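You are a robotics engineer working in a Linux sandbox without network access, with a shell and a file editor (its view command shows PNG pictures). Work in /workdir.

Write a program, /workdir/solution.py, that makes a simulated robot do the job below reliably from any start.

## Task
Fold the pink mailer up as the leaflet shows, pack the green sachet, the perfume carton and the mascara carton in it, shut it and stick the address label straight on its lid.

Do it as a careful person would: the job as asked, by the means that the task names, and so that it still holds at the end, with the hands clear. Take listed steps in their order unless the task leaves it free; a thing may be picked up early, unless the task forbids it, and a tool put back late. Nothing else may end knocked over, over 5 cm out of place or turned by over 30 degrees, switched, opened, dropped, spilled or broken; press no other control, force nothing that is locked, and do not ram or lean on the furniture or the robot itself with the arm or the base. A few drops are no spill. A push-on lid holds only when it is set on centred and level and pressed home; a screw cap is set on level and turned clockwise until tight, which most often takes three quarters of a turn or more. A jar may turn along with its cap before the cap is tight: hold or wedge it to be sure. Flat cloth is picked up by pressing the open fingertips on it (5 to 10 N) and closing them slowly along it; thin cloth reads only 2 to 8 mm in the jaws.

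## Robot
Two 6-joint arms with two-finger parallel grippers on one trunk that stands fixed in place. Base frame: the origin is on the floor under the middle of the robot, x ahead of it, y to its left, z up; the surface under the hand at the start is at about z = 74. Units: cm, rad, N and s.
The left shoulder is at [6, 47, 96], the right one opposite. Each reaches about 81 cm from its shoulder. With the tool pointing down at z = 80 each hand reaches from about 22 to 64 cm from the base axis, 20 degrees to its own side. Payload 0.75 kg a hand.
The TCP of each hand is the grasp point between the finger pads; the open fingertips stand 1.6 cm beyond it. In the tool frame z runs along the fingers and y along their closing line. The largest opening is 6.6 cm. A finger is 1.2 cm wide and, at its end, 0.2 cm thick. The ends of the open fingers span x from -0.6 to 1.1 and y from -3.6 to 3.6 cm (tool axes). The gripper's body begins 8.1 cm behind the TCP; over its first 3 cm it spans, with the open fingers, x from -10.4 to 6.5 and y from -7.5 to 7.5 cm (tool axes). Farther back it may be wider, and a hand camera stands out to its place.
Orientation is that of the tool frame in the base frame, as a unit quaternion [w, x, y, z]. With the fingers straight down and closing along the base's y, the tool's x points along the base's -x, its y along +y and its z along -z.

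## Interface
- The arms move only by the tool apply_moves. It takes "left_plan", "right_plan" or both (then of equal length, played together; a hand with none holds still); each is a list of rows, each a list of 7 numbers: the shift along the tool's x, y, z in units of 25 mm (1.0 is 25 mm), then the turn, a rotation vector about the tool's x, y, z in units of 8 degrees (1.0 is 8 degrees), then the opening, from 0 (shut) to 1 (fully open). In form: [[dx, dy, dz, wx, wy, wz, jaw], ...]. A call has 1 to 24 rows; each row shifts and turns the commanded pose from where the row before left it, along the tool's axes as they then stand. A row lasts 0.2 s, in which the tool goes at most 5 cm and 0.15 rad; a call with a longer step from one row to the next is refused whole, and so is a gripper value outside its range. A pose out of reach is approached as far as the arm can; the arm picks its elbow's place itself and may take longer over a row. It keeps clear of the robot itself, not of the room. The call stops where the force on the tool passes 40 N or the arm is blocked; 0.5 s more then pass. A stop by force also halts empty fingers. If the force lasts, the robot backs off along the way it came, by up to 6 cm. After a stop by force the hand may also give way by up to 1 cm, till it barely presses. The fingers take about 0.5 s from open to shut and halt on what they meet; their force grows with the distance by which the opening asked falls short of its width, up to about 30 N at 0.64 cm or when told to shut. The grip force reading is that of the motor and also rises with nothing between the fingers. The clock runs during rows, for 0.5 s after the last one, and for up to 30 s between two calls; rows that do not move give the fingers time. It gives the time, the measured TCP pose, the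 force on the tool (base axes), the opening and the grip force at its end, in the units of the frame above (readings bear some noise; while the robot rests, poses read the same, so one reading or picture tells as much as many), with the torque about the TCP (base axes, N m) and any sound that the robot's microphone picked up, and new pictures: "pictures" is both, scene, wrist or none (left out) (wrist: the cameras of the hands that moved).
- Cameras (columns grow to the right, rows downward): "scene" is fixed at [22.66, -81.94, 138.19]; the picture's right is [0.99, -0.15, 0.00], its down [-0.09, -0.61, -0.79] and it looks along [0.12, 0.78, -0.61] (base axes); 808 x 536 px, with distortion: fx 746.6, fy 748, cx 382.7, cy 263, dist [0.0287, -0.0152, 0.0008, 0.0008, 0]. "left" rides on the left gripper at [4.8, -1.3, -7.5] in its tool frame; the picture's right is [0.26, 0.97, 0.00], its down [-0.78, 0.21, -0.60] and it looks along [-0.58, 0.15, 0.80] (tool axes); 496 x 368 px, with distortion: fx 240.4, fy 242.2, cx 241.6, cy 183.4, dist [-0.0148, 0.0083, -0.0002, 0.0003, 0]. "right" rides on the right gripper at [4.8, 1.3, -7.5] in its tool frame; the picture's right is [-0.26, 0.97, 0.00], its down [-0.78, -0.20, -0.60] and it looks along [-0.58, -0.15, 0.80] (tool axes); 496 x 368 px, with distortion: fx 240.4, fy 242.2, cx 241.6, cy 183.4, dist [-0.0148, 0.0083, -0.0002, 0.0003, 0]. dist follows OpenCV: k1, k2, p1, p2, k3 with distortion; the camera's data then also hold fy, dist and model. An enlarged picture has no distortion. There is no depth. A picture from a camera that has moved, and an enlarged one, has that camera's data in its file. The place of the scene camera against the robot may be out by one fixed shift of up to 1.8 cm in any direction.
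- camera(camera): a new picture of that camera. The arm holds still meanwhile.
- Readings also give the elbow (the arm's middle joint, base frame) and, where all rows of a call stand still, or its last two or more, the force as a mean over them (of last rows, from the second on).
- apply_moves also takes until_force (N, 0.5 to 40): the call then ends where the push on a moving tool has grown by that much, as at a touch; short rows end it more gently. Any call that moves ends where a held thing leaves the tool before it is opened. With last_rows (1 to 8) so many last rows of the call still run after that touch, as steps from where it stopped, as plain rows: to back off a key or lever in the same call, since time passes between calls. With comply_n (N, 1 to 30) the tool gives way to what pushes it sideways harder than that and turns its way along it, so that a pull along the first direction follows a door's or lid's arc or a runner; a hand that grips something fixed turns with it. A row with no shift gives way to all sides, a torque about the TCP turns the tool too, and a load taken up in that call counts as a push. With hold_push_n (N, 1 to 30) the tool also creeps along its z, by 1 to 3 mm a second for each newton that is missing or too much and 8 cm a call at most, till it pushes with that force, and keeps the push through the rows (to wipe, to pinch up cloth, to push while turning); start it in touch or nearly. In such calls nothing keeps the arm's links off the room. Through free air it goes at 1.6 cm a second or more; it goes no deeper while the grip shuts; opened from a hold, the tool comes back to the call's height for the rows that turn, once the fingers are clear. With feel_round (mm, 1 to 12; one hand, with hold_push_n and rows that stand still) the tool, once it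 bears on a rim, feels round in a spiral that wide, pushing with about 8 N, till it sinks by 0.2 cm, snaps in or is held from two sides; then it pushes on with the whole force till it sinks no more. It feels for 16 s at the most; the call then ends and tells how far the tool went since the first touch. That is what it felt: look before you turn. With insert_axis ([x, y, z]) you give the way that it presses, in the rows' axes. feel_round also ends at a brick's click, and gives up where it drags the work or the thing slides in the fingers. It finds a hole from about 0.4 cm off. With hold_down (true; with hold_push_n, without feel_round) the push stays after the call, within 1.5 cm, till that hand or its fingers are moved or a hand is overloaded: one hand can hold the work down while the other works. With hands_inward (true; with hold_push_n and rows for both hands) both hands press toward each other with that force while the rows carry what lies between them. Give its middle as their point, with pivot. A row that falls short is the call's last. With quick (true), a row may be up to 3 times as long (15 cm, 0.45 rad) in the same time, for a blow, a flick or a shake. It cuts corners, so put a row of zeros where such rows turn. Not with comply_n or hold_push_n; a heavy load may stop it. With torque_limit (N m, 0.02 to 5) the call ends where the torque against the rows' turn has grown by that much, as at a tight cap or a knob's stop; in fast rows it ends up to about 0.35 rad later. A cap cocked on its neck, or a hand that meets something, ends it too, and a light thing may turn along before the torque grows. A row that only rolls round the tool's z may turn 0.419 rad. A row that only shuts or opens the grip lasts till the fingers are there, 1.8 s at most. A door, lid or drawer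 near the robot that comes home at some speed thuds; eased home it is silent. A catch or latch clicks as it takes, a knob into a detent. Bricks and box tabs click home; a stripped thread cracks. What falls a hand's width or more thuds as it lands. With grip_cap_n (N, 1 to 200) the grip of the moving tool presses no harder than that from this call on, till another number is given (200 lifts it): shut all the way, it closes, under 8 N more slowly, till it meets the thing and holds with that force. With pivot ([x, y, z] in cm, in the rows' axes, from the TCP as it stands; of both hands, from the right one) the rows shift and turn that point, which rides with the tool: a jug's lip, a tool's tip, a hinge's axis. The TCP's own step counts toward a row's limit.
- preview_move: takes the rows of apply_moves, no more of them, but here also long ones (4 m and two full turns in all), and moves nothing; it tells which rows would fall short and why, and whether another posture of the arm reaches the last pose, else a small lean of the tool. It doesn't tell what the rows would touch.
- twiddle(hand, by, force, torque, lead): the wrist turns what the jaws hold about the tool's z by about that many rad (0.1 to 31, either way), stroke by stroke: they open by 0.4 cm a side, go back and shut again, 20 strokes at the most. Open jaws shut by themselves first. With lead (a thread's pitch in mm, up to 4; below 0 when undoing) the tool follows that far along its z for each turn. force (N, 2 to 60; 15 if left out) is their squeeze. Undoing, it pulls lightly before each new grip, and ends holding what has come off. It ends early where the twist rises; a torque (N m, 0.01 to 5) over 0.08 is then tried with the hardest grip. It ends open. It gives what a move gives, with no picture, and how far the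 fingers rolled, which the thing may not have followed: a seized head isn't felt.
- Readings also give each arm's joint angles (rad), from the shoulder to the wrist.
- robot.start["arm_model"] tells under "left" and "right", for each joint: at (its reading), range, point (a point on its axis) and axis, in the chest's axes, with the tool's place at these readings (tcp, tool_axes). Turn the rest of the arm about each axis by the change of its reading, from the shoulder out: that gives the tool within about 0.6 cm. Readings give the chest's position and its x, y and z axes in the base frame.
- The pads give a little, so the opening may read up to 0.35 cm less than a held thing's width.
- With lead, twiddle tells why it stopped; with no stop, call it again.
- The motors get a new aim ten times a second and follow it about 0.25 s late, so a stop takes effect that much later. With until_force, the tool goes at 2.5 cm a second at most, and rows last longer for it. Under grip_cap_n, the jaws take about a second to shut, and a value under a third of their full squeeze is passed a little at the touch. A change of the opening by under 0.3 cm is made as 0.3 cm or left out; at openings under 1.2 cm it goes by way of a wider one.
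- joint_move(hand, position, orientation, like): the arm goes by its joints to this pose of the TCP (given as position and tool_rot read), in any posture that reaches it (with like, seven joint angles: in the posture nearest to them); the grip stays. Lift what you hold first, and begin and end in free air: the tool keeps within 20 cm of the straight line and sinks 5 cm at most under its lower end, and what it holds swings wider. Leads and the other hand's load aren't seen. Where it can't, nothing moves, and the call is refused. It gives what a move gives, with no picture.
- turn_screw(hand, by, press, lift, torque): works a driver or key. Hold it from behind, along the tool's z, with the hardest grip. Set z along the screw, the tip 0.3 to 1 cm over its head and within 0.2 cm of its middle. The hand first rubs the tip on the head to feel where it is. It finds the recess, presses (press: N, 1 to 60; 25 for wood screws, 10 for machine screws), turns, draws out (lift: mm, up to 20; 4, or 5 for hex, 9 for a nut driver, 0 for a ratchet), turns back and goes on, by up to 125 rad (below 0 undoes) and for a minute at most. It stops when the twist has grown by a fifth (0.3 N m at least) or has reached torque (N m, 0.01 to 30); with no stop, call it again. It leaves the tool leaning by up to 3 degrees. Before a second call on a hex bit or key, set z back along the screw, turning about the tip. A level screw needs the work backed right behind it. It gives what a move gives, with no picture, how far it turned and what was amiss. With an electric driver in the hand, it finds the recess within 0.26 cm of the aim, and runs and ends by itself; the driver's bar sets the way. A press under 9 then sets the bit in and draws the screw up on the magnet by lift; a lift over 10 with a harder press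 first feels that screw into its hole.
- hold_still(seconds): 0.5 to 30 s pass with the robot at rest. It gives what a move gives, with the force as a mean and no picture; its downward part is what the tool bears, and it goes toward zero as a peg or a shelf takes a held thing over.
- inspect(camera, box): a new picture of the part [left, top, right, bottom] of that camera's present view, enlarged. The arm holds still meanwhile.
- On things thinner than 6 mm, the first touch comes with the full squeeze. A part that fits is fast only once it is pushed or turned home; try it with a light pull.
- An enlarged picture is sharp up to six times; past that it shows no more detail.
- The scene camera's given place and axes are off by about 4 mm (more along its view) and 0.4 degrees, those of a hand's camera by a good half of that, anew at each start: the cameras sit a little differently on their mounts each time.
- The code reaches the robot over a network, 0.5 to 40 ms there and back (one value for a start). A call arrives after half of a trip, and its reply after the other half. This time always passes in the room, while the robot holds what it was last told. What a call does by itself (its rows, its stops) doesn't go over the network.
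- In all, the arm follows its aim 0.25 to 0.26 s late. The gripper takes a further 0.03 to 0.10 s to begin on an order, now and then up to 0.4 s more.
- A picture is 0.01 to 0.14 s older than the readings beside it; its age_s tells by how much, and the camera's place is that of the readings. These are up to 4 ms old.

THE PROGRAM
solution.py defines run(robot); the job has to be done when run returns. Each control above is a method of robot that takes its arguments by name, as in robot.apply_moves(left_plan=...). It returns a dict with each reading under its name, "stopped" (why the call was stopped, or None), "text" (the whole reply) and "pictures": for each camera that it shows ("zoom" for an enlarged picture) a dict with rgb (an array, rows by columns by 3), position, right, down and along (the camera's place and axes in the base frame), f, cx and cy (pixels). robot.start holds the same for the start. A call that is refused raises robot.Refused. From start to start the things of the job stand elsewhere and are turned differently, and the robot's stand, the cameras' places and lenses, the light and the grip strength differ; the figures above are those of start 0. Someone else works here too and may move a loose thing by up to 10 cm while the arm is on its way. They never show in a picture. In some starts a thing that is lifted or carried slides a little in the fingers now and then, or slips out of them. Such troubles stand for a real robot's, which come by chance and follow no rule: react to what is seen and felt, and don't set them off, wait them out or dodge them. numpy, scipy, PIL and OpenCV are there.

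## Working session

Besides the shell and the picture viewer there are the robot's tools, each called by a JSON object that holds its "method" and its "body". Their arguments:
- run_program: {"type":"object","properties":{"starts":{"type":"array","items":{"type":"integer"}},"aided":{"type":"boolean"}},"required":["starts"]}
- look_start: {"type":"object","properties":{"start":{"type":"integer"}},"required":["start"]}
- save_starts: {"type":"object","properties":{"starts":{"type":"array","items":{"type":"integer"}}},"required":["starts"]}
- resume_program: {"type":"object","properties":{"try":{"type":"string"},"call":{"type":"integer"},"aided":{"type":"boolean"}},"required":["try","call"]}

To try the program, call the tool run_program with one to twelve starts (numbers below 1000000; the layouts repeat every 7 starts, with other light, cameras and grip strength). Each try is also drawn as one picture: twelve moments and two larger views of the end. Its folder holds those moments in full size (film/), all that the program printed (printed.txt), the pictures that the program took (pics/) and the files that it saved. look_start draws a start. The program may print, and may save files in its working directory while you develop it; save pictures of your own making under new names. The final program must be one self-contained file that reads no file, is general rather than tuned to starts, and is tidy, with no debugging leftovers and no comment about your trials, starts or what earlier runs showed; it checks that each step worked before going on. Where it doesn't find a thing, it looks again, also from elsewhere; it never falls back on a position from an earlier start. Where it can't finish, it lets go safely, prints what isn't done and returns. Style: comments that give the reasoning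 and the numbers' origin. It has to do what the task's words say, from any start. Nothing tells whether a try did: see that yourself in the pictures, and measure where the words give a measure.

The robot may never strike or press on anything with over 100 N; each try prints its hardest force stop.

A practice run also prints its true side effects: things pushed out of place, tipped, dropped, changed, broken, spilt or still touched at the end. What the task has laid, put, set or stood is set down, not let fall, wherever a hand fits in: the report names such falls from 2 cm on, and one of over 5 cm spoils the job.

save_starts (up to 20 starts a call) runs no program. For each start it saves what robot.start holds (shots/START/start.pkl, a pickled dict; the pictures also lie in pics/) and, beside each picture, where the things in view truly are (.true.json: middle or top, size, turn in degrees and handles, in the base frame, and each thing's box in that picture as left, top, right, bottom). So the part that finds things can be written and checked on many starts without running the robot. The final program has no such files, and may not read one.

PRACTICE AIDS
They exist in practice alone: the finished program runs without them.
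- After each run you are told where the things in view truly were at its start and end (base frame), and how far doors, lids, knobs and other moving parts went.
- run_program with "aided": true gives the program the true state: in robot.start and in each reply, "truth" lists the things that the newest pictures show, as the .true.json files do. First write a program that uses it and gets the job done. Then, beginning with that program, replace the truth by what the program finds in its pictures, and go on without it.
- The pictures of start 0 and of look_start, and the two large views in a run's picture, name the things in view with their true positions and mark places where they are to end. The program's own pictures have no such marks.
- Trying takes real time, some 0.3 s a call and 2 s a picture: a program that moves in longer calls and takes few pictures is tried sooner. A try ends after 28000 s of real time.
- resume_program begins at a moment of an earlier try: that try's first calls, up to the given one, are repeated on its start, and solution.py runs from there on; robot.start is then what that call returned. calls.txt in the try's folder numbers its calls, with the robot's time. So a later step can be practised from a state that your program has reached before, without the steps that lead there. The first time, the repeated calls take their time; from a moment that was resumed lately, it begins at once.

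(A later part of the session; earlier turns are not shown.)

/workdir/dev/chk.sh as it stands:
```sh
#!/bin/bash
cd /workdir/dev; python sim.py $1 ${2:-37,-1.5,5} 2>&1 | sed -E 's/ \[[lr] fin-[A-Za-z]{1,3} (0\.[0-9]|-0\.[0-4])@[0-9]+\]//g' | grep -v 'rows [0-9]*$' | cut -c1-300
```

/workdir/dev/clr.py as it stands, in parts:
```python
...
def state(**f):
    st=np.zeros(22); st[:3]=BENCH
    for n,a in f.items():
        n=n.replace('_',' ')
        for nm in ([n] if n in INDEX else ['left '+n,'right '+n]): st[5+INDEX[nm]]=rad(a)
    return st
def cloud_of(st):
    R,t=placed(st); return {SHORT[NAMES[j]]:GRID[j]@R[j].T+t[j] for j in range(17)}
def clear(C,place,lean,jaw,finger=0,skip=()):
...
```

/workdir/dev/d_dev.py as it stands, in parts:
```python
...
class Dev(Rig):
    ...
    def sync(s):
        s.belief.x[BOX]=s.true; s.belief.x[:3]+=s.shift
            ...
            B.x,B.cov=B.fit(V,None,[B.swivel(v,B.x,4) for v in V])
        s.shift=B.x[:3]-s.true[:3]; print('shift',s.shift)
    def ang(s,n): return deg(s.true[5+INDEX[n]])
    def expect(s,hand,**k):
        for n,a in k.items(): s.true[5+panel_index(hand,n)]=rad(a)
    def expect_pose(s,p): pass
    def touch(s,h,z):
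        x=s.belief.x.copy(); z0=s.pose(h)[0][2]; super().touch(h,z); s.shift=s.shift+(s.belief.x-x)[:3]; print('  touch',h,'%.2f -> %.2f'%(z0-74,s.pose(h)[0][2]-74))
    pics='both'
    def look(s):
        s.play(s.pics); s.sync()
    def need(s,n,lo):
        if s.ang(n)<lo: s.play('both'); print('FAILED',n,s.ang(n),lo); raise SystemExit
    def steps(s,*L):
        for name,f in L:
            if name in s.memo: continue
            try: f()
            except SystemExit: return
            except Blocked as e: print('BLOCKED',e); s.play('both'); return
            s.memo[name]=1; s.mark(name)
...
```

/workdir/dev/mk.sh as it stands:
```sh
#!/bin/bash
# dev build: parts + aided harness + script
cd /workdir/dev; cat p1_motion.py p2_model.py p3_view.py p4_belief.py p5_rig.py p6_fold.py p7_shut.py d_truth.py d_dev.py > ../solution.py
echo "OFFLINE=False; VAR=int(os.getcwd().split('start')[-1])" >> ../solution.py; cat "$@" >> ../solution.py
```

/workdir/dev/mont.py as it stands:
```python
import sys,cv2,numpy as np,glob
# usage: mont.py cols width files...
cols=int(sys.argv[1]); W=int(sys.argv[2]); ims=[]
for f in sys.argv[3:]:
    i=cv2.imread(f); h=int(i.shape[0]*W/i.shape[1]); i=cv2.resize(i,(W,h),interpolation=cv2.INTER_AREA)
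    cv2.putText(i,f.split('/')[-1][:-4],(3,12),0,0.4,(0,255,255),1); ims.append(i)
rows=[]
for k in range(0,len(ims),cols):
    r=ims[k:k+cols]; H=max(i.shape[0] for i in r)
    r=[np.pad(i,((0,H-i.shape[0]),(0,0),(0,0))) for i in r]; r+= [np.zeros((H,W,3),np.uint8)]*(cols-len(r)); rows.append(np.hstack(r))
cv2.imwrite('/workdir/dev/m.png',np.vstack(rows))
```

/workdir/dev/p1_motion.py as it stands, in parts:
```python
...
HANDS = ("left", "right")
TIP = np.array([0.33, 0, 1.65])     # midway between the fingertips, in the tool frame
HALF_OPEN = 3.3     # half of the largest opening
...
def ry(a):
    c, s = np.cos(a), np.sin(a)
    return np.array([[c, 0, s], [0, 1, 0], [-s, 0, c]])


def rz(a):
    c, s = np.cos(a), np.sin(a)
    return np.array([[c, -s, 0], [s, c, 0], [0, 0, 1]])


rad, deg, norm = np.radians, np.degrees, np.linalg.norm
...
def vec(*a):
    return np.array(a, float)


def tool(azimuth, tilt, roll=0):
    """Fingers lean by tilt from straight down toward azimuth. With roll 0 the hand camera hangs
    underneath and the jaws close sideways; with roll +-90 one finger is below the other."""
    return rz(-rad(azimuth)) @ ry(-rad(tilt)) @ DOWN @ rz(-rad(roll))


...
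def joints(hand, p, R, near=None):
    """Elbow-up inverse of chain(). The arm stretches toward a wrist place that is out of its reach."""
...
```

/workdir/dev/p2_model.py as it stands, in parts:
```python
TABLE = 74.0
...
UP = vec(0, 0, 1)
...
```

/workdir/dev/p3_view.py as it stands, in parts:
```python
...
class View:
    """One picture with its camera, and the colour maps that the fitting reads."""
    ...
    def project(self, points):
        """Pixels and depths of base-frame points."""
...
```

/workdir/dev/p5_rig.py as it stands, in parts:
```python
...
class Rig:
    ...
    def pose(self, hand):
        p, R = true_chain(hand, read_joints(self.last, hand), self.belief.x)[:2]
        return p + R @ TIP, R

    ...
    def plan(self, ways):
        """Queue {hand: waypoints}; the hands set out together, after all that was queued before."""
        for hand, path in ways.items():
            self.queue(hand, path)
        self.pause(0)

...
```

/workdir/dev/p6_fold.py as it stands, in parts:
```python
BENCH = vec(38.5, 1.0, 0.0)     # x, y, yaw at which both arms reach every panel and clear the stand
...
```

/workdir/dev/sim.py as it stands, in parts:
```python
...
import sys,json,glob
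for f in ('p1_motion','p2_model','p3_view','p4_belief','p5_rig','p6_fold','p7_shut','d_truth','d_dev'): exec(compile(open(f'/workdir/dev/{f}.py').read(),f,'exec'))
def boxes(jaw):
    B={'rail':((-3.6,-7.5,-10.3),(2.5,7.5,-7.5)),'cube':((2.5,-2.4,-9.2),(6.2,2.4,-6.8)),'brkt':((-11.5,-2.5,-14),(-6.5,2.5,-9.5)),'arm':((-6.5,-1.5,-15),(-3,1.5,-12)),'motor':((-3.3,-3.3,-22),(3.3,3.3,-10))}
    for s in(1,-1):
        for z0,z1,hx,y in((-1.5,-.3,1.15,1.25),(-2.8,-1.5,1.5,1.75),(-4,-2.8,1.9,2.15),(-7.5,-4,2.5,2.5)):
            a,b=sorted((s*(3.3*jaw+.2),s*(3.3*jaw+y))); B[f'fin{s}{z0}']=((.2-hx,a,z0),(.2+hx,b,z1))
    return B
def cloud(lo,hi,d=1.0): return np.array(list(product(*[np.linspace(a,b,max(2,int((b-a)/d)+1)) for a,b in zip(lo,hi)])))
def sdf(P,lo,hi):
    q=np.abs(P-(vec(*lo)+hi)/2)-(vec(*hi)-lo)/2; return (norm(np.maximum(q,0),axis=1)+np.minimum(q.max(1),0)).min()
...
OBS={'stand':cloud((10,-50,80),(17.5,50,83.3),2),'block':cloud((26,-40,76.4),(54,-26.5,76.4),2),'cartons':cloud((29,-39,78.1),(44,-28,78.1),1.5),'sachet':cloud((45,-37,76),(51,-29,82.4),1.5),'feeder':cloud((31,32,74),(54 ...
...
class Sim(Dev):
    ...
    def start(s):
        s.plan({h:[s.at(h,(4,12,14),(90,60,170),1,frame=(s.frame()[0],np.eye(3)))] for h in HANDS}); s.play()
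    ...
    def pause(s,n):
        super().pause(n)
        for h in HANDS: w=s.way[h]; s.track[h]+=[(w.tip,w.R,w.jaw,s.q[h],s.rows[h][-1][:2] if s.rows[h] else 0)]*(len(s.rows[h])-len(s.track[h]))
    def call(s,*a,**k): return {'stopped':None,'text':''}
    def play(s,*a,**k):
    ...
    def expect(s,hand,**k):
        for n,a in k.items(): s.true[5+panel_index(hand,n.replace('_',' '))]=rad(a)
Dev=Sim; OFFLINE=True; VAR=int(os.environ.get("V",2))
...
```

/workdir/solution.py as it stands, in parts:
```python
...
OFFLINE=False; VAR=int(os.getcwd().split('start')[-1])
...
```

View /workdir/dev/m.png

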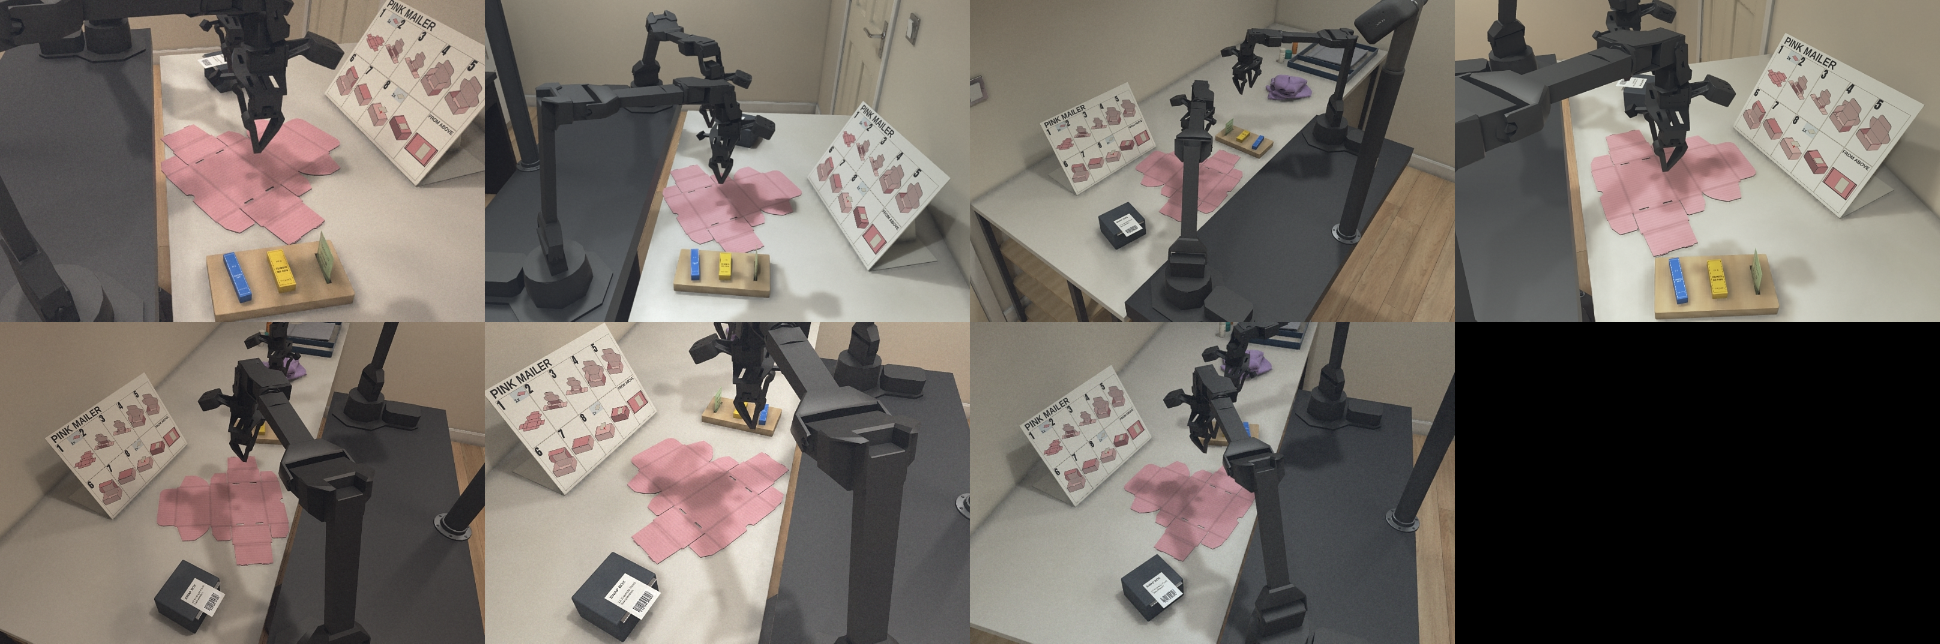

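```bash
cd /workdir/dev; cat > t13.py <<'E'
exec(open('clr.py').read())
L=[(35.7,37.3,-73),(39.2,38.8,-110),(34.3,39.5,-99),(43.8,37.4,-104),(35.5,40.6,-120),(33,41,-75)]
for roll in (90,270):
 for sig in (0,25,45,65):
  for beta in (25,35,45):
    o=[]
    for x,y,yaw in L+[(36,-1.8,-90)]:
        B=rz(rad(yaw+90)); A=B@ry(rad(beta))@tool(sig,90,roll); tip=vec(x,y,81.7 if y>0 else 81)+B@vec(-2.5,.5,0); p=tip-A@TIP; q=joints('left',p,A)
        c=9
        for nm,(lo,hi) in boxes(.6).items():
            c=min(c,sdf((OBS['stand']-p)@A,lo,hi),(cloud(lo,hi,99)@A.T+p)[:,2].min()-74)
        o.append(f'{c:4.1f} {q[2]:.1f} {q[3]:4.1f} {q[4]:3.1f} {q[5]:4.1f}')
    print(roll,sig,beta,'|'.join(o))
E
python t13.py
```

```text
90 0 25  1.3 2.7  1.8 1.1  1.6| 3.6 2.9 -2.8 1.3  1.6| 0.5 3.0  2.9 1.6  1.4| 4.8 2.7 -3.1 1.2  1.6| 2.3 2.9 -2.2 1.3  1.8|-0.6 2.9  1.9 1.2  1.3| 1.4 1.5  1.3 1.2  2.5
90 0 35  1.5 2.7  1.8 0.9  1.8| 5.7 2.9 -2.8 0.9  1.5| 0.7 3.0  2.9 1.1  1.5| 6.2 2.7 -3.1 0.8  1.6| 3.0 2.9 -2.3 0.9  1.5|-0.6 2.9  1.9 1.0  1.6| 2.5 1.5  1.2 1.1  2.6
90 0 45  2.2 2.7  1.6 0.7  2.1| 6.1 2.8 -2.7 0.5  1.4| 1.5 3.0  2.9 0.6  1.6| 6.8 2.6 -3.1 0.4  1.5| 3.5 2.8 -2.1 0.6  1.2| 0.4 2.9  1.8 0.7  1.9| 2.4 1.4  1.0 1.0  2.8
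90 25 25  1.0 3.0  2.7 1.6  1.2| 3.7 2.7 -1.9 1.2  1.4| 1.3 2.9 -2.1 1.3  1.7| 3.7 2.6 -2.2 1.1  1.3| 3.7 2.6 -1.5 1.2  1.3|-0.7 3.1  3.0 2.0  1.3| 1.4 1.9  2.0 0.9  1.9
90 25 35  1.8 3.0  2.8 1.2  1.2| 5.4 2.6 -1.8 1.0  1.1| 1.6 2.9 -2.1 1.1  1.4| 5.4 2.6 -2.0 0.9  1.0| 5.4 2.6 -1.4 1.0  1.0|-0.2 3.1 -3.1 1.4  1.3| 2.6 1.9  1.9 0.7  2.0
90 25 45  1.8 2.9  3.0 0.8  1.2| 6.3 2.6 -1.6 0.8  0.7| 2.1 2.9 -1.9 0.8  1.0| 6.3 2.5 -1.8 0.7  0.7| 6.3 2.6 -1.3 0.9  0.7|-0.4 3.0 -2.9 0.9  1.2| 2.5 1.8  1.7 0.5  2.2
90 45 25  0.2 2.9 -2.5 1.7  1.6| 2.5 2.4 -1.4 1.3  1.1| 2.5 2.7 -1.6 1.3  1.4| 2.5 2.3 -1.6 1.2  1.0| 2.5 2.3 -1.1 1.3  1.0|-0.5 2.9 -2.0 1.5  1.8| 1.4 2.0  2.7 0.9  1.4
90 45 35  2.1 2.9 -2.5 1.4  1.3| 3.7 2.4 -1.4 1.2  0.8| 3.5 2.7 -1.5 1.2  1.1| 3.7 2.3 -1.5 1.1  0.8| 3.7 2.3 -1.1 1.3  0.8| 0.3 2.9 -2.1 1.3  1.5| 3.0 2.0  2.8 0.7  1.3
90 45 45  1.8 2.9 -2.4 1.1  1.0| 5.0 2.3 -1.2 1.1  0.6| 3.4 2.6 -1.4 1.1  0.8| 5.0 2.3 -1.4 1.1  0.5| 5.0 2.3 -1.0 1.2  0.6|-0.1 2.9 -2.0 1.1  1.1| 3.7 2.0  2.9 0.5  1.1
90 65 25 -0.0 2.7 -1.9 1.5  1.5| 1.0 2.1 -1.1 1.5  0.9| 1.0 2.4 -1.2 1.4  1.1| 1.0 2.0 -1.3 1.5  0.8| 1.0 2.1 -0.9 1.6  0.9| 0.8 2.7 -1.5 1.4  1.5| 0.3 2.1 -2.9 1.1  1.1
90 65 35  1.7 2.7 -1.8 1.4  1.2| 1.7 2.1 -1.1 1.5  0.7| 1.7 2.4 -1.2 1.4  0.9| 1.7 2.0 -1.3 1.4  0.6| 1.7 2.1 -0.9 1.6  0.7| 0.8 2.7 -1.5 1.3  1.2| 1.0 2.0 -2.8 1.0  0.9
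90 65 45  1.7 2.7 -1.8 1.3  1.0| 1.7 2.1 -1.1 1.4  0.5| 1.7 2.4 -1.1 1.3  0.7| 1.7 2.0 -1.2 1.4  0.4| 1.7 2.0 -0.9 1.5  0.5| 1.2 2.7 -1.5 1.3  1.0| 1.0 2.0 -2.7 0.9  0.7
270 0 25  1.8 2.7  1.8 1.1 -1.6| 3.0 2.9 -2.9 1.3 -1.5| 0.2 3.0  2.8 1.6 -1.8| 4.8 2.7  3.1 1.2 -1.6| 1.0 2.9 -2.3 1.3 -1.4|-0.4 2.9  1.8 1.2 -1.8| 1.4 1.4  1.3 1.2 -0.7
270 0 35  2.0 2.7  1.7 0.9 -1.4| 5.1 2.9 -2.9 0.9 -1.6| 0.6 3.0  2.9 1.1 -1.6| 6.2 2.7  3.1 0.8 -1.6| 2.1 2.9 -2.3 0.9 -1.6|-0.2 2.9  1.9 0.9 -1.5| 2.5 1.4  1.2 1.1 -0.5
270 0 45  2.6 2.7  1.6 0.7 -1.1| 5.5 2.8 -2.8 0.5 -1.7| 1.4 2.9  2.8 0.6 -1.5| 6.8 2.6  3.1 0.4 -1.6| 2.7 2.9 -2.2 0.6 -1.9| 0.5 2.9  1.8 0.7 -1.2| 2.4 1.4  1.0 1.0 -0.3
270 25 25  1.0 2.9  2.6 1.5 -2.0| 4.0 2.7 -1.9 1.2 -1.8| 0.4 2.9 -2.1 1.3 -1.5| 4.0 2.6 -2.2 1.1 -1.8| 2.6 2.6 -1.5 1.2 -1.8|-0.7 3.1  2.9 1.9 -1.9| 1.4 1.8  2.0 0.9 -1.2
270 25 35  1.5 3.0  2.8 1.1 -1.9| 5.8 2.7 -1.8 1.0 -2.0| 0.6 2.9 -2.1 1.1 -1.8| 5.8 2.6 -2.1 0.9 -2.1| 4.4 2.6 -1.4 1.0 -2.1|-0.6 3.1  3.1 1.4 -1.9| 1.9 1.8  1.9 0.7 -1.1
270 25 45  1.8 2.9  2.9 0.7 -1.9| 6.4 2.6 -1.6 0.8 -2.4| 1.8 2.9 -2.0 0.8 -2.2| 6.4 2.5 -1.8 0.7 -2.5| 5.0 2.6 -1.3 0.9 -2.4|-0.3 3.0 -3.0 0.8 -2.0| 2.2 1.8  1.6 0.5 -0.9
270 45 25  0.2 2.9 -2.6 1.7 -1.6| 3.0 2.4 -1.4 1.3 -2.0| 2.1 2.7 -1.6 1.3 -1.8| 3.0 2.4 -1.6 1.2 -2.1| 3.0 2.4 -1.1 1.3 -2.1|-0.5 3.0 -2.1 1.5 -1.3| 1.4 2.0  2.7 0.9 -1.7
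270 45 35  1.7 2.9 -2.5 1.4 -1.8| 4.4 2.4 -1.4 1.2 -2.3| 2.4 2.7 -1.5 1.2 -2.1| 4.4 2.3 -1.6 1.1 -2.3| 4.4 2.3 -1.1 1.3 -2.3| 0.0 3.0 -2.1 1.3 -1.7| 2.8 2.0  2.8 0.7 -1.8
270 45 45  1.8 2.9 -2.4 1.1 -2.1| 5.9 2.4 -1.3 1.1 -2.6| 2.4 2.7 -1.4 1.1 -2.4| 5.9 2.3 -1.4 1.1 -2.6| 5.9 2.3 -1.0 1.2 -2.6|-0.4 2.9 -2.0 1.1 -2.0| 2.8 2.0  2.9 0.5 -2.0
270 65 25 -0.0 2.7 -1.9 1.5 -1.6| 1.7 2.1 -1.1 1.5 -2.2| 1.7 2.4 -1.2 1.4 -2.0| 1.7 2.1 -1.3 1.5 -2.3| 1.7 2.1 -0.9 1.6 -2.2| 0.2 2.7 -1.5 1.4 -1.6| 1.0 2.1 -2.9 1.1 -2.0
270 65 35  1.8 2.7 -1.9 1.4 -1.9| 2.6 2.1 -1.1 1.5 -2.4| 2.6 2.4 -1.2 1.4 -2.2| 2.6 2.1 -1.3 1.4 -2.5| 2.6 2.1 -0.9 1.6 -2.4| 0.3 2.7 -1.5 1.3 -1.9| 1.9 2.1 -2.9 1.0 -2.2
270 65 45  2.3 2.7 -1.8 1.3 -2.1| 3.7 2.1 -1.1 1.4 -2.7| 3.7 2.4 -1.1 1.3 -2.5| 3.7 2.0 -1.2 1.4 -2.7| 3.7 2.1 -0.9 1.5 -2.6| 0.7 2.7 -1.5 1.3 -2.2| 3.0 2.0 -2.8 0.9 -2.5
```

```bash
cd /workdir/dev; cat > p8_goods.py <<'E'


LABEL_LENGTH, LABEL_BITE, FEEDER_TOP, LID_TOP = 8.5, 1.3, 7.5, 6.6
LABEL_PLACE = (0.1, -1.8)


def label_lean(slope):
    return ry(rad(slope)) @ tool(70, 90, 90)


def take_label(rig, centre, yaw):
    frame = vec(*centre, TABLE) - rz(yaw)[:, 0] * LABEL_LENGTH / 2, rz(yaw)

    def at(along, up, slope, width, back=0.0, step=1.5):
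        lean = label_lean(slope)
        return rig.at("left", vec(along, 0, FEEDER_TOP + up) - back * lean[:, 2], lean, width / (2 * HALF_OPEN), step=step, frame=frame)

    rig.plan({"left": [at(LABEL_BITE, 9, 35, 3.5, 4, 4), at(LABEL_BITE, 0.4, 35, 3.5, 5, 2), at(LABEL_BITE, 0.4, 35, 3.5)]})
    rig.play(); rig.snap()
    rig.plan({"left": [at(LABEL_BITE, 0.4, 35, width) for width in (2, 1, 0)]})
    rig.pause(2)
    rig.play(); rig.snap()
    for along, up, slope in ((2, 2, 42), (3.5, 4.5, 50), (5, 7.5, 55), (5, 11, 35)):
        rig.plan({"left": [at(along, up, slope, 0, step=1)]})
        rig.play(); rig.snap()
E
for f in mk.sh; do sed -i 's/p7_shut.py/p7_shut.py p8_goods.py/' $f; done; sed -i "s/'p7_shut',/'p7_shut','p8_goods',/" sim.py
python - <<'E'
s=open('d_dev.py').read()
s=s.replace("    pics='both'\n","""    def thing(s,n):
        for t in s.last.get('truth',[]): s.memo['T'+t['name']]=t
        return s.memo.get('T'+n)
    def snap(s,name='address label',size=60):
        if OFFLINE: return
        P=s.robot.start['pictures'].get('scene') or s.memo.get('scene') or s.call('camera',camera='scene')['pictures']['scene']; s.memo['scene']=P
        px=View(P).project(s.pose(s.snaphand)[0])[0]; px=np.clip(px,size,[808-size,536-size])
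        s.call('inspect',camera='scene',box=[int(a) for a in (px[0]-size,px[1]-size*.75,px[0]+size,px[1]+size*.75)])
        t=s.thing(name); print('   ',name,t and (t['centre'],t['yaw'],t['tilt'],t['size'],t['foot_top_z']),'tip',s.pose(s.snaphand)[0])
    snaphand='left'
    pics='both'
""")
open('d_dev.py','w').write(s)
E
cat > s7.py <<'E'
def run(robot):
    b=Dev(robot)
    if OFFLINE:
        for h in HANDS: b.expect(h,front=88,back=88,outer=90,top=82,inner=97,front_ear=90,back_ear=90,wing=103,lid=90,flap=88)
        b.sync(); b.plan({'left':[b.at('left',(-5,0,14),(90,20,0),1)],'right':[b.at('right',(8,14,9),(110,62,0),0)]}); b.play()
    def take():
        b.plan({'right':[b.at('right',(5,20,18),(90,30,0),1)]}); b.play()
        take_label(b,(39.2+b.shift[0],38.8+b.shift[1]),rad(-20))
    b.steps(('take',take))
E
./chk.sh s7.py 36,.3,-7.5
```

```text
take_label:19 rows 28 [l fin-feeder -0.3@27]
take_label:22 rows 5 [l fin-feeder -0.5@0]
take_label:25 rows 2 [l fin-feeder -0.3@0]
== take t 19
```

```bash
cd /workdir/dev; ./mk.sh s7.py
```

```text
(no output)
```

{"method": "resume_program", "body": {"try": "057_start1", "call": 214, "aided": true}}

```text
start 1: the program ran to its end; ended at 494 s after 14 calls; force stops 0; side effects: swap label is still touched; picture: runs/059_start1/film.png
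truly, at the start (base frame, cm): pink mailer middle [35.0, -4.4, 74.1], turned -60.0 degrees; green sachet middle [48.2, -32.6, 78.4], turned -91.0 degrees; pink mailer inside top [35.4, -4.2, 74.3], turned -60.0 degrees; perfume carton middle [40.7, -32.4, 77.2], turned -89.0 degrees; mascara carton middle [33.2, -32.3, 77.2], turned -83.0 degrees; address label middle [39.2, 38.8, 81.5], turned -110.0 degrees; sample block middle [40.2, -32.4, 75.2], turned -91.0 degrees; pink mailer left outer wall middle [28.8, 6.4, 74.1], turned to -0.0 degrees (shut 90.0, open 0.0); pink mailer right inner wall middle [44.7, -21.3, 74.1], turned to 0.0 degrees (shut 90.0, open 0.0); pink mailer left back ear middle [36.9, 9.9, 74.1], turned to 0.0 degrees (shut 90.0, open 0.0); pink mailer right wall top middle [43.0, -18.3, 74.1], turned to 0.0 degrees (shut 90.0, open 0.0); pink mailer back wall middle [42.7, 0.0, 74.1], turned to -0.0 degrees (shut 90.0, open 0.0); pink mailer right front ear middle [33.2, -18.7, 74.1], turned to -0.0 degrees (shut 90.0, open 0.0); pink mailer left wall top middle [27.1, 9.5, 74.1], turned to 0.0 degrees (shut 90.0, open 0.0); pink mailer right outer wall middle [41.3, -15.3, 74.1], turned to -0.0 degrees (shut 90.0, open 0.0); pink mailer left front ear middle [21.8, 1.3, 74.1], turned to -0.0 degrees (shut 90.0, open 0.0)
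truly, at the end (base frame, cm): green sachet middle [48.2, -32.6, 78.4], turned -91.0 degrees; perfume carton middle [40.7, -32.4, 77.2], turned -89.0 degrees; mascara carton middle [33.2, -32.3, 77.2], turned -83.0 degrees; address label middle [42.0, 38.1, 91.1], turned -109.0 degrees; label feeder middle [43.0, 37.4, 77.7], turned -110.0 degrees; pink mailer right wall top middle [34.8, -8.6, 80.5], turned to 82.3 degrees (shut 90.0, open 0.0); pink mailer right outer wall middle [34.8, -9.0, 77.3], turned to 89.6 degrees (shut 90.0, open 0.0); pink mailer right inner wall middle [34.9, -8.3, 77.4], turned to 97.0 degrees (shut 90.0, open 0.0); pink mailer right lid wing middle [35.1, -7.3, 78.0], turned to 103.1 degrees (shut 90.0, open 0.0); pink mailer right front ear middle [31.7, -8.2, 77.2], turned to 89.5 degrees (shut 90.0, open 0.0); sample block middle [40.2, -32.4, 75.2], turned -91.0 degrees; pink mailer lid middle [36.0, 0.3, 80.2], turned to 91.5 degrees (shut 90.0, open 0.0); pink mailer back wall middle [41.5, -0.4, 77.3], turned to 90.9 degrees (shut 90.0, open 0.0); pink mailer tuck flap middle [30.7, 1.0, 77.2], turned to 88.1 degrees (shut 90.0, open 0.0); pink mailer front wall middle [30.4, 1.1, 77.3], turned to 89.3 degrees (shut 90.0, open 0.0); pink mailer left wall top middle [37.2, 9.3, 80.5], turned to 81.6 degrees (shut 90.0, open 0.0)
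truly, parts that move: pink mailer left outer wall turns from 90 (shut) to 0 (open) degrees: -0 at the start, -0 to 89.6 on the way, 89.6 at the end; pink mailer right inner wall turns from 90 (shut) to 0 (open) degrees: 0 at the start, 0 to 97.1 on the way, 97 at the end; pink mailer left back ear turns from 90 (shut) to 0 (open) degrees: 0 at the start, 0 to 89.5 on the way, 89.5 at the end; pink mailer right wall top turns from 90 (shut) to 0 (open) degrees: 0 at the start, 0 to 82.3 on the way, 82.3 at the end; pink mailer back wall turns from 90 (shut) to 0 (open) degrees: -0 at the start, -0 to 91.2 on the way, 90.9 at the end; pink mailer right front ear turns from 90 (shut) to 0 (open) degrees: -0 at the start, -0 to 89.5 on the way, 89.5 at the end; pink mailer left wall top turns from 90 (shut) to 0 (open) degrees: 0 at the start, 0 to 81.8 on the way, 81.6 at the end; pink mailer right outer wall turns from 90 (shut) to 0 (open) degrees: -0 at the start, -0 to 89.6 on the way, 89.6 at the end
resume 0.05 lid2
215 479.8 r 5.0 20.2 18.1 F 5 -4 -1 w6.5/0; F=89 B=91 Lid=92 Flap=88 Lo=90 Lt=82 Li=98 Lfe?90 Lbe?90 Lw?103 Ro=90 Rt=82 Ri=97 Rfe=90 Rbe?90 Rw?103 | 36.0 0.3 -7.5
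216 485.1 l -5.1 43.5 10.7 F -2 -3 3 w3.4/0;  | 36.0 0.3 -7.4
217 486.6 l -4.8 38.6 8.2 F 2 2 1 w3.4/0;  | 36.0 0.3 -7.4
    address label ([39.2, 38.8, 81.5], -110.0, 0, [6.0, 8.5, 0.0], [81.5, 81.6]) tip [37.21 39.15 82.21]
219 488.4  | 36.0 0.3 -7.4
    address label ([39.4, 38.7, 82.4], -110.0, 1, [6.0, 8.5, 0.0], [81.5, 83.2]) tip [37.25 39.01 82.16]
221 489.6 l -3.9 38.6 9.8 F -1 -0 -3 w0.0/24;  | 36.0 0.3 -7.4
    address label ([40.0, 38.8, 83.3], -109.0, 23, [6.0, 8.5, 0.0], [81.5, 85.1]) tip [38.05 38.98 83.82]
223 490.9 l -2.6 38.3 12.3 F -2 -0 -3 w0.0/24;  | 36.0 0.3 -7.4
    address label ([40.7, 38.4, 84.6], -109.0, 46, [6.0, 8.5, 0.0], [81.5, 87.7]) tip [39.36 38.51 86.31]
225 492.3 l -1.2 38.0 15.2 F -2 -0 -5 w0.0/24;  | 36.0 0.3 -7.4
    address label ([41.5, 38.2, 87.1], -109.0, 58, [6.0, 8.5, 0.0], [83.4, 90.7]) tip [40.68 38.07 89.18]
227 493.7 l -1.3 38.1 18.7 F 5 3 -4 w0.0/24;  | 36.0 0.3 -7.4
    address label ([42.0, 38.1, 91.1], -109.0, 40, [6.0, 8.5, 0.0], [88.4, 93.8]) tip [40.58 38.19 92.7 ]
== mark take call 228 t 493.7
```

```bash
cd /workdir; python dev/mont.py 3 450 $(ls runs/059_start1/pics/*zoom.png)
```

```text
(no output)
```

View /workdir/dev/m.png

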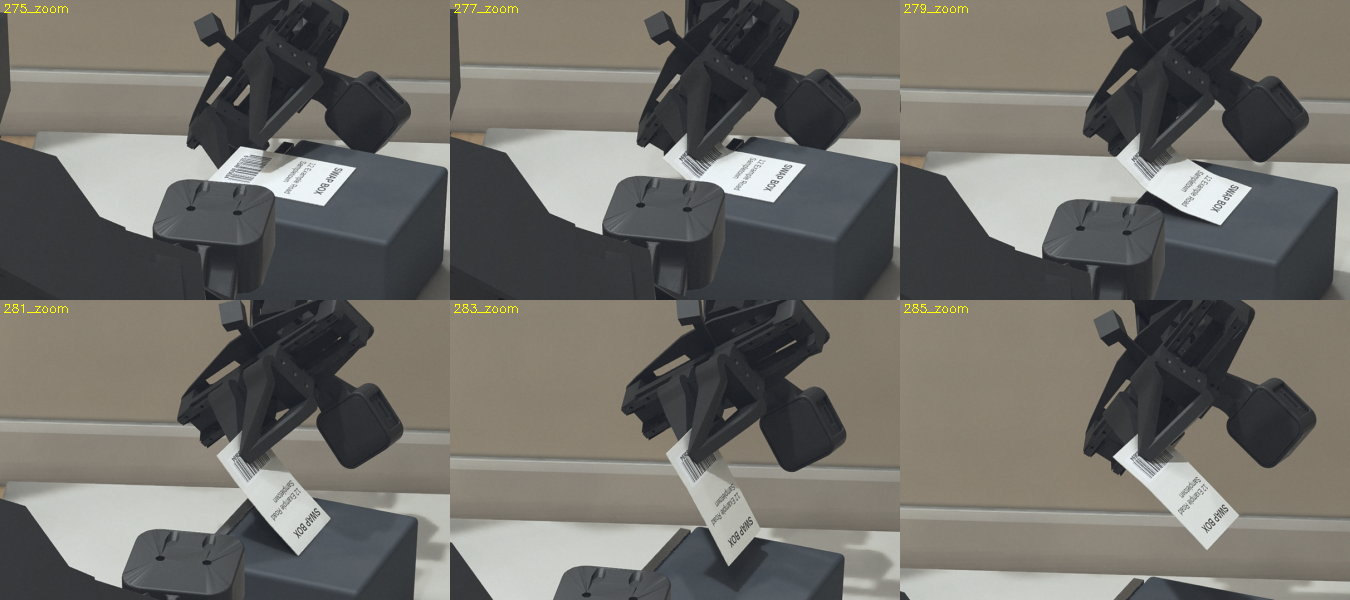

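```bash
cd /workdir/dev
cat >> p8_goods.py <<'E'


def stick_label(rig):
    u, v = LABEL_PLACE
    far = u + LABEL_LENGTH / 2

    def held(ahead, up, width=0.0, back=0.0, step=1.0):
        lean = label_lean(35)
        return rig.at("left", vec(far - ahead, v, LID_TOP + up) - back * lean[:, 2], lean, width / (2 * HALF_OPEN), step=step)

    def dab(strip, up, force=0.0, step=1.5):
        place = far - (strip + 0.5) * LABEL_LENGTH / 3, -v, LID_TOP + up
        return rig.at("right", place, ry(rad(15)) @ tool(90, 0, 90), 3.4 / (2 * HALF_OPEN), push=(0, 0, -force), step=step)

    rig.plan({"left": [held(5.5, 11, step=4), held(5.5, 6, step=2)]})
    rig.play(); rig.snap()
    rig.plan({"left": [held(5.5, 4.6), held(6.1, 3.4), held(6.6, 2.3)]})
    rig.play(); rig.snap()
    rig.plan({"right": [dab(-0.2, 6, step=4), dab(-0.1, 1), dab(-0.1, 0, 7, 0.5)]})
    rig.pause(2)
    rig.play(); rig.snap()
    rig.plan({"left": [held(6.6, 2.5, 1.4)]})
    rig.pause(3)
    rig.play(); rig.snap()
    for ahead, up in ((7.8, 2.1), (9.5, 1.8), (11.5, 2.2)):
        rig.plan({"left": [held(ahead, up, 1.4, step=0.6)]})
        rig.play(); rig.snap()
    rig.plan({"left": [held(11.5, 8, 1.4, 12, 3)]})
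    for strip in (1, 2):
        rig.plan({"right": [dab(strip - 1, 1.5), dab(strip, 1.5), dab(strip, 0, 7, 0.5)]})
        rig.pause(3)
        rig.play(); rig.snap()
    rig.plan({"right": [dab(2, 2), dab(2, 9, step=3)]})
    rig.look(); rig.snap()
E
sed -i "s/b.steps(('take',take))/b.steps(('take',take),('stick',lambda:stick_label(b)))/" s7.py; ./chk.sh s7.py 36,.3,-7.5
```

```text
take_label:19 rows 28 [l fin-feeder -0.3@27]
take_label:22 rows 5 [l fin-feeder -0.5@0]
take_label:25 rows 2 [l fin-feeder -0.3@0]
== take t 19
stick_label:41 rows 14 [l rail-F 0.2@13] [l rail-Lid -0.3@13] [l rail-Flap 0.1@13] [l rail-Lo -0.0@13] [l rail-Lt -0.3@13] [l rail-Li -0.3@13] [l rail-Lfe 0.4@13] [l rail-Lw 0.1@13]
stick_label:43 rows 6 [l rail-F -1.5@2] [l rail-Lid -0.7@5] [l rail-Flap -0.3@5] [l rail-Lo -1.3@5] [l rail-Lt -1.3@5] [l rail-Li -1.2@5] [l rail-Lfe -1.5@4] [l rail-Lw -0.5@5] [l motor-Lo 0.8@5] [l motor-Lt 0.8@5] [l fin-Flap 0.6@5]
stick_label:46 rows 23 [l rail-F -1.5@0] [l rail-Lid -0.7@0] [l rail-Flap -0.3@0] [l rail-Lo -1.3@0] [l rail-Lt -1.3@0] [l rail-Li -1.2@0] [l rail-Lfe -1.5@0] [l rail-Lw -0.5@0] [l motor-Lo 0.8@0] [l motor-Lt 0.8@0] [l fin-Flap 0.6@0] [r reach -1.2@14]
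stick_label:49 rows 4 [l rail-F -1.5@0] [l rail-Lid -0.7@0] [l rail-Flap -0.2@2] [l rail-Lo -1.2@0] [l rail-Lt -1.2@0] [l rail-Li -1.2@0] [l rail-Lfe -1.5@0] [l rail-Lw -0.5@2] [l fin-Flap 0.1@2] [r reach -0.2@0]
stick_label:52 rows 3 [l rail-F -1.5@0] [l rail-Lid -0.6@0] [l rail-Flap -0.2@0] [l rail-Lo -1.3@0] [l rail-Lt -1.1@0] [l rail-Li -1.1@0] [l rail-Lfe -1.3@0] [l rail-Lw -0.4@0] [l fin-Lid -0.6@2] [l fin-Flap -0.6@2] [r reach -0.2@0]
stick_label:52 rows 3 [l rail-F -0.6@0] [l rail-Lid -0.3@0] [l rail-Flap 0.2@0] [l rail-Lo -0.4@0] [l rail-Lt -0.4@0] [l rail-Li -0.4@0] [l rail-Lfe -0.5@0] [l rail-Lw 0.2@0] [l fin-F -0.5@0] [l fin-Flap -0.3@0] [r reach -0.2@0]
stick_label:52 rows 4 [l rail-F 0.4@0] [l rail-Lo 0.8@0] [l rail-Lt 0.8@0] [l rail-Li 0.8@0] [l rail-Lfe 0.7@0] [r reach -0.2@0]
stick_label:57 rows 15 [r reach -0.2@0]
== stick t 42
```

```bash
cd /workdir/dev; cat > t13.py <<'E'
exec(open('clr.py').read())
L=[(35.7,37.3,-73),(34.3,39.5,-99),(43.8,37.4,-104),(35.5,40.6,-120),(33,41,-75)]
for sig in (45,55,62,70):
  for beta in (35,45):
   for s in (0,1.3):
    o=[]
    for x,y,yaw in L[:1]+L[-1:]:
        B=rz(rad(yaw+90)); A=B@ry(rad(beta))@tool(sig,90,90); tip=vec(x,y,81.9)+B@vec(-2.9,s,0); p=tip-A@TIP; q=joints('left',p,A)
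        c=9
        for nm,(lo,hi) in boxes(.6).items():
            c=min(c,sdf((OBS['stand']-p)@A,lo,hi),(cloud(lo,hi,99)@A.T+p)[:,2].min()-74)
        o.append(f'{c:4.1f} {q[2]:.1f} {q[3]:4.1f}')
    for yaw in (0,-15):
        BENCH[:]=36,0,rad(yaw); C=cloud_of(state(front=90,back=90,outer=90,top=85,inner=95,front_ear=90,back_ear=90,wing=100,lid=90,flap=90))
        B=rz(rad(yaw)); A=B@ry(rad(beta))@tool(sig,90,90); pl=B@vec(-2.3,-1.8+s,8.9); 
        r=clear(C,pl,A,.2); q=joints('left',vec(36,0,74)+pl-A@TIP,A)
        o.append(f'{[x for x in r if x[1][:3]=="fin"][0]} {[x for x in r if x[1][:3] not in("fin","q46")][0]} q4 {q[3]:.1f} q5 {q[4]:.1f}')
    print(sig,beta,s,'|'.join(o))
E
python t13.py
```

```text
45 35 0  2.1 2.9 -2.5| 0.1 3.0 -2.1|(0.9, 'fin-Lid') (2.0, 'q5') q4 2.8 q5 0.7|(0.9, 'fin-Lid') (2.0, 'q5') q4 -2.9 q5 0.7
45 35 1.3  1.8 2.9 -2.4|-0.1 3.0 -2.0|(0.9, 'fin-Lid') (2.0, 'q5') q4 2.8 q5 0.7|(0.9, 'fin-Lid') (2.1, 'q5') q4 -2.9 q5 0.7
45 45 0  1.7 2.9 -2.4|-0.5 2.9 -2.0|(1.3, 'fin-Lid') (1.4, 'q5') q4 2.9 q5 0.5|(1.3, 'fin-Lid') (1.5, 'q5') q4 -2.7 q5 0.5
45 45 1.3  1.4 2.9 -2.3|-0.5 2.9 -1.9|(1.3, 'fin-Lid') (1.5, 'q5') q4 2.9 q5 0.5|(1.3, 'fin-Lid') (1.6, 'q5') q4 -2.6 q5 0.5
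55 35 0  1.7 2.9 -2.2| 0.2 2.9 -1.8|(0.4, 'fin-Flap') (0.6, 'rail-F') q4 -3.1 q5 0.8|(0.4, 'fin-Flap') (0.6, 'rail-F') q4 -2.6 q5 0.8
55 35 1.3  1.7 2.8 -2.1| 0.0 2.8 -1.7|(0.4, 'fin-Flap') (0.5, 'rail-Lo') q4 -3.1 q5 0.8|(0.4, 'fin-Flap') (0.5, 'rail-Lo') q4 -2.6 q5 0.8
55 45 0  2.2 2.8 -2.1| 0.2 2.8 -1.7|(0.9, 'fin-Flap') (1.3, 'rail-F') q4 -3.0 q5 0.6|(0.9, 'fin-Flap') (1.3, 'rail-F') q4 -2.4 q5 0.7
55 45 1.3  1.8 2.8 -2.0| 0.5 2.8 -1.6|(0.8, 'fin-Lid') (1.2, 'rail-Lo') q4 -3.0 q5 0.7|(0.8, 'fin-Lid') (1.2, 'rail-Lo') q4 -2.4 q5 0.7
62 35 0  1.7 2.8 -2.0| 0.6 2.8 -1.6|(-0.0, 'fin-Lid') (-0.5, 'rail-F') q4 -2.9 q5 0.9|(-0.0, 'fin-Lid') (-0.5, 'rail-F') q4 -2.4 q5 0.9
62 35 1.3  1.7 2.8 -1.9|-0.1 2.7 -1.5|(-0.0, 'fin-Lid') (-0.3, 'rail-Lo') q4 -2.9 q5 0.9|(-0.0, 'fin-Lid') (-0.3, 'rail-Lo') q4 -2.4 q5 1.0
62 45 0  2.4 2.8 -1.9| 1.1 2.8 -1.6|(0.3, 'fin-Lid') (0.2, 'rail-F') q4 -2.8 q5 0.8|(0.3, 'fin-Lid') (0.2, 'rail-F') q4 -2.3 q5 0.9
62 45 1.3  2.4 2.8 -1.8| 0.7 2.7 -1.5|(0.3, 'fin-Lid') (0.0, 'rail-Lo') q4 -2.8 q5 0.8|(0.3, 'fin-Lid') (0.0, 'rail-Lo') q4 -2.3 q5 0.9
70 35 0  1.4 2.7 -1.8| 1.2 2.7 -1.5|(-0.4, 'fin-Lid') (-1.5, 'rail-F') q4 -2.7 q5 1.0|(-0.4, 'fin-Lid') (-1.5, 'rail-F') q4 -2.3 q5 1.1
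70 35 1.3  1.4 2.7 -1.7| 1.2 2.6 -1.4|(-0.4, 'fin-Lid') (-0.7, 'rail-Lo') q4 -2.7 q5 1.0|(-0.4, 'fin-Lid') (-0.7, 'rail-Lo') q4 -2.2 q5 1.1
70 45 0  1.0 2.7 -1.7| 1.0 2.7 -1.4|(-0.1, 'fin-Lid') (-1.0, 'rail-F') q4 -2.6 q5 0.9|(-0.1, 'fin-Lid') (-1.0, 'rail-F') q4 -2.2 q5 1.0
70 45 1.3  1.0 2.7 -1.6| 1.0 2.6 -1.4|(-0.1, 'fin-Lid') (-0.5, 'rail-Lo') q4 -2.6 q5 1.0|(-0.1, 'fin-Lid') (-0.5, 'rail-Lo') q4 -2.1 q5 1.0
```

```bash
cd /workdir/dev; cat > p8_goods.py <<'E'


LABEL_LENGTH, LABEL_BITE, FEEDER_TOP, LID_TOP = 8.5, 1.3, 7.5, 6.5
LABEL_PLACE = (0.1, -1.8)


def label_lean(slope):
    return ry(rad(slope)) @ tool(54, 90, 90)


def take_label(rig, centre, yaw):
    frame = vec(*centre, TABLE) - rz(yaw)[:, 0] * LABEL_LENGTH / 2, rz(yaw)

    def at(along, up, slope, width, back=0.0, step=1.5):
        lean = label_lean(slope)
        return rig.at("left", vec(along, 0, FEEDER_TOP + up) - back * lean[:, 2], lean, width / (2 * HALF_OPEN), step=step, frame=frame)

    rig.plan({"left": [at(LABEL_BITE, 9, 42, 3.5, 2, 4), at(LABEL_BITE, 1, 42, 3.5, 3.5, 2), at(LABEL_BITE, 0.4, 42, 3.5)]})
    rig.play(); rig.snap()
    rig.plan({"left": [at(LABEL_BITE, 0.4, 42, width) for width in (2, 1, 0)]})
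    rig.pause(2)
    rig.play(); rig.snap()
    rig.plan({"left": [at(along, up, slope, 0, step=1) for along, up, slope in ((2, 2, 45), (3.5, 4.5, 50), (5, 7.5, 55), (5, 11, 45))]})
    rig.play(); rig.snap()


def stick_label(rig):
    u, v = LABEL_PLACE
    far = u + LABEL_LENGTH / 2

    def held(ahead, up, width=0.0, back=0.0, step=1.0):
        lean = label_lean(45)
        return rig.at("left", vec(far - ahead, v, LID_TOP + up) - back * lean[:, 2], lean, width / (2 * HALF_OPEN), step=step)

    def dab(strip, across, up, force=0.0, step=1.5):
        place = far - (strip + 0.5) * LABEL_LENGTH / 3, across - v, LID_TOP + up
        return rig.at("right", place, (100, 35, 90), 0, push=(0, 0, -force), step=step)

    rig.plan({"left": [held(4.7, 11, step=4), held(4.7, 6.8, step=2)]})
    rig.play(); rig.snap()
    rig.plan({"left": [held(4.7, 5.4), held(5.7, 4), held(6.4, 2.5)]})
    rig.play(); rig.snap()
    rig.plan({"right": [dab(-0.1, 3, 6, step=4), dab(-0.1, 0, 1.5), dab(-0.1, 0, 0, 7, 0.5)]})
    rig.pause(2)
    rig.play(); rig.snap()
    rig.plan({"left": [held(6.4, 2.7, 1.4)]})
    rig.pause(3)
    rig.play(); rig.snap()
    for ahead, up in ((7.8, 2.3), (9.5, 2), (11.5, 2.4)):
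        rig.plan({"left": [held(ahead, up, 1.4, step=0.6)]})
        rig.play(); rig.snap()
    rig.plan({"left": [held(10, 4, 1.4, 12, 3)]})
    for strip in (0, 1, 2):
        for across in (-1.7, 1.7):
            rig.plan({"right": [rig.way["right"]._replace(tip=rig.way["right"].tip + 1.2 * UP, push=np.zeros(3), step=1.5), dab(strip, across, 1.2, step=2), dab(strip, across, 0, 7, 0.6)]})
            rig.pause(2)
        rig.play(); rig.snap()
    rig.plan({"right": [dab(2, 0, 2), dab(2, 3, 9, step=3)]})
    rig.look(); rig.snap()
E
./chk.sh s7.py 36,.3,-7.5;./mk.sh s7.py
```

```text
take_label:19 rows 27 [l fin-feeder -0.3@26]
take_label:22 rows 5 [l fin-feeder -0.6@0]
take_label:24 rows 13 [l fin-feeder 0.7@0]
== take t 18
stick_label:51 rows 3 [l fin-Flap 0.6@2]
stick_label:51 rows 3 [l fin-Flap 0.7@0]
stick_label:51 rows 4 [l q46 0.8@3]
== stick t 45
```

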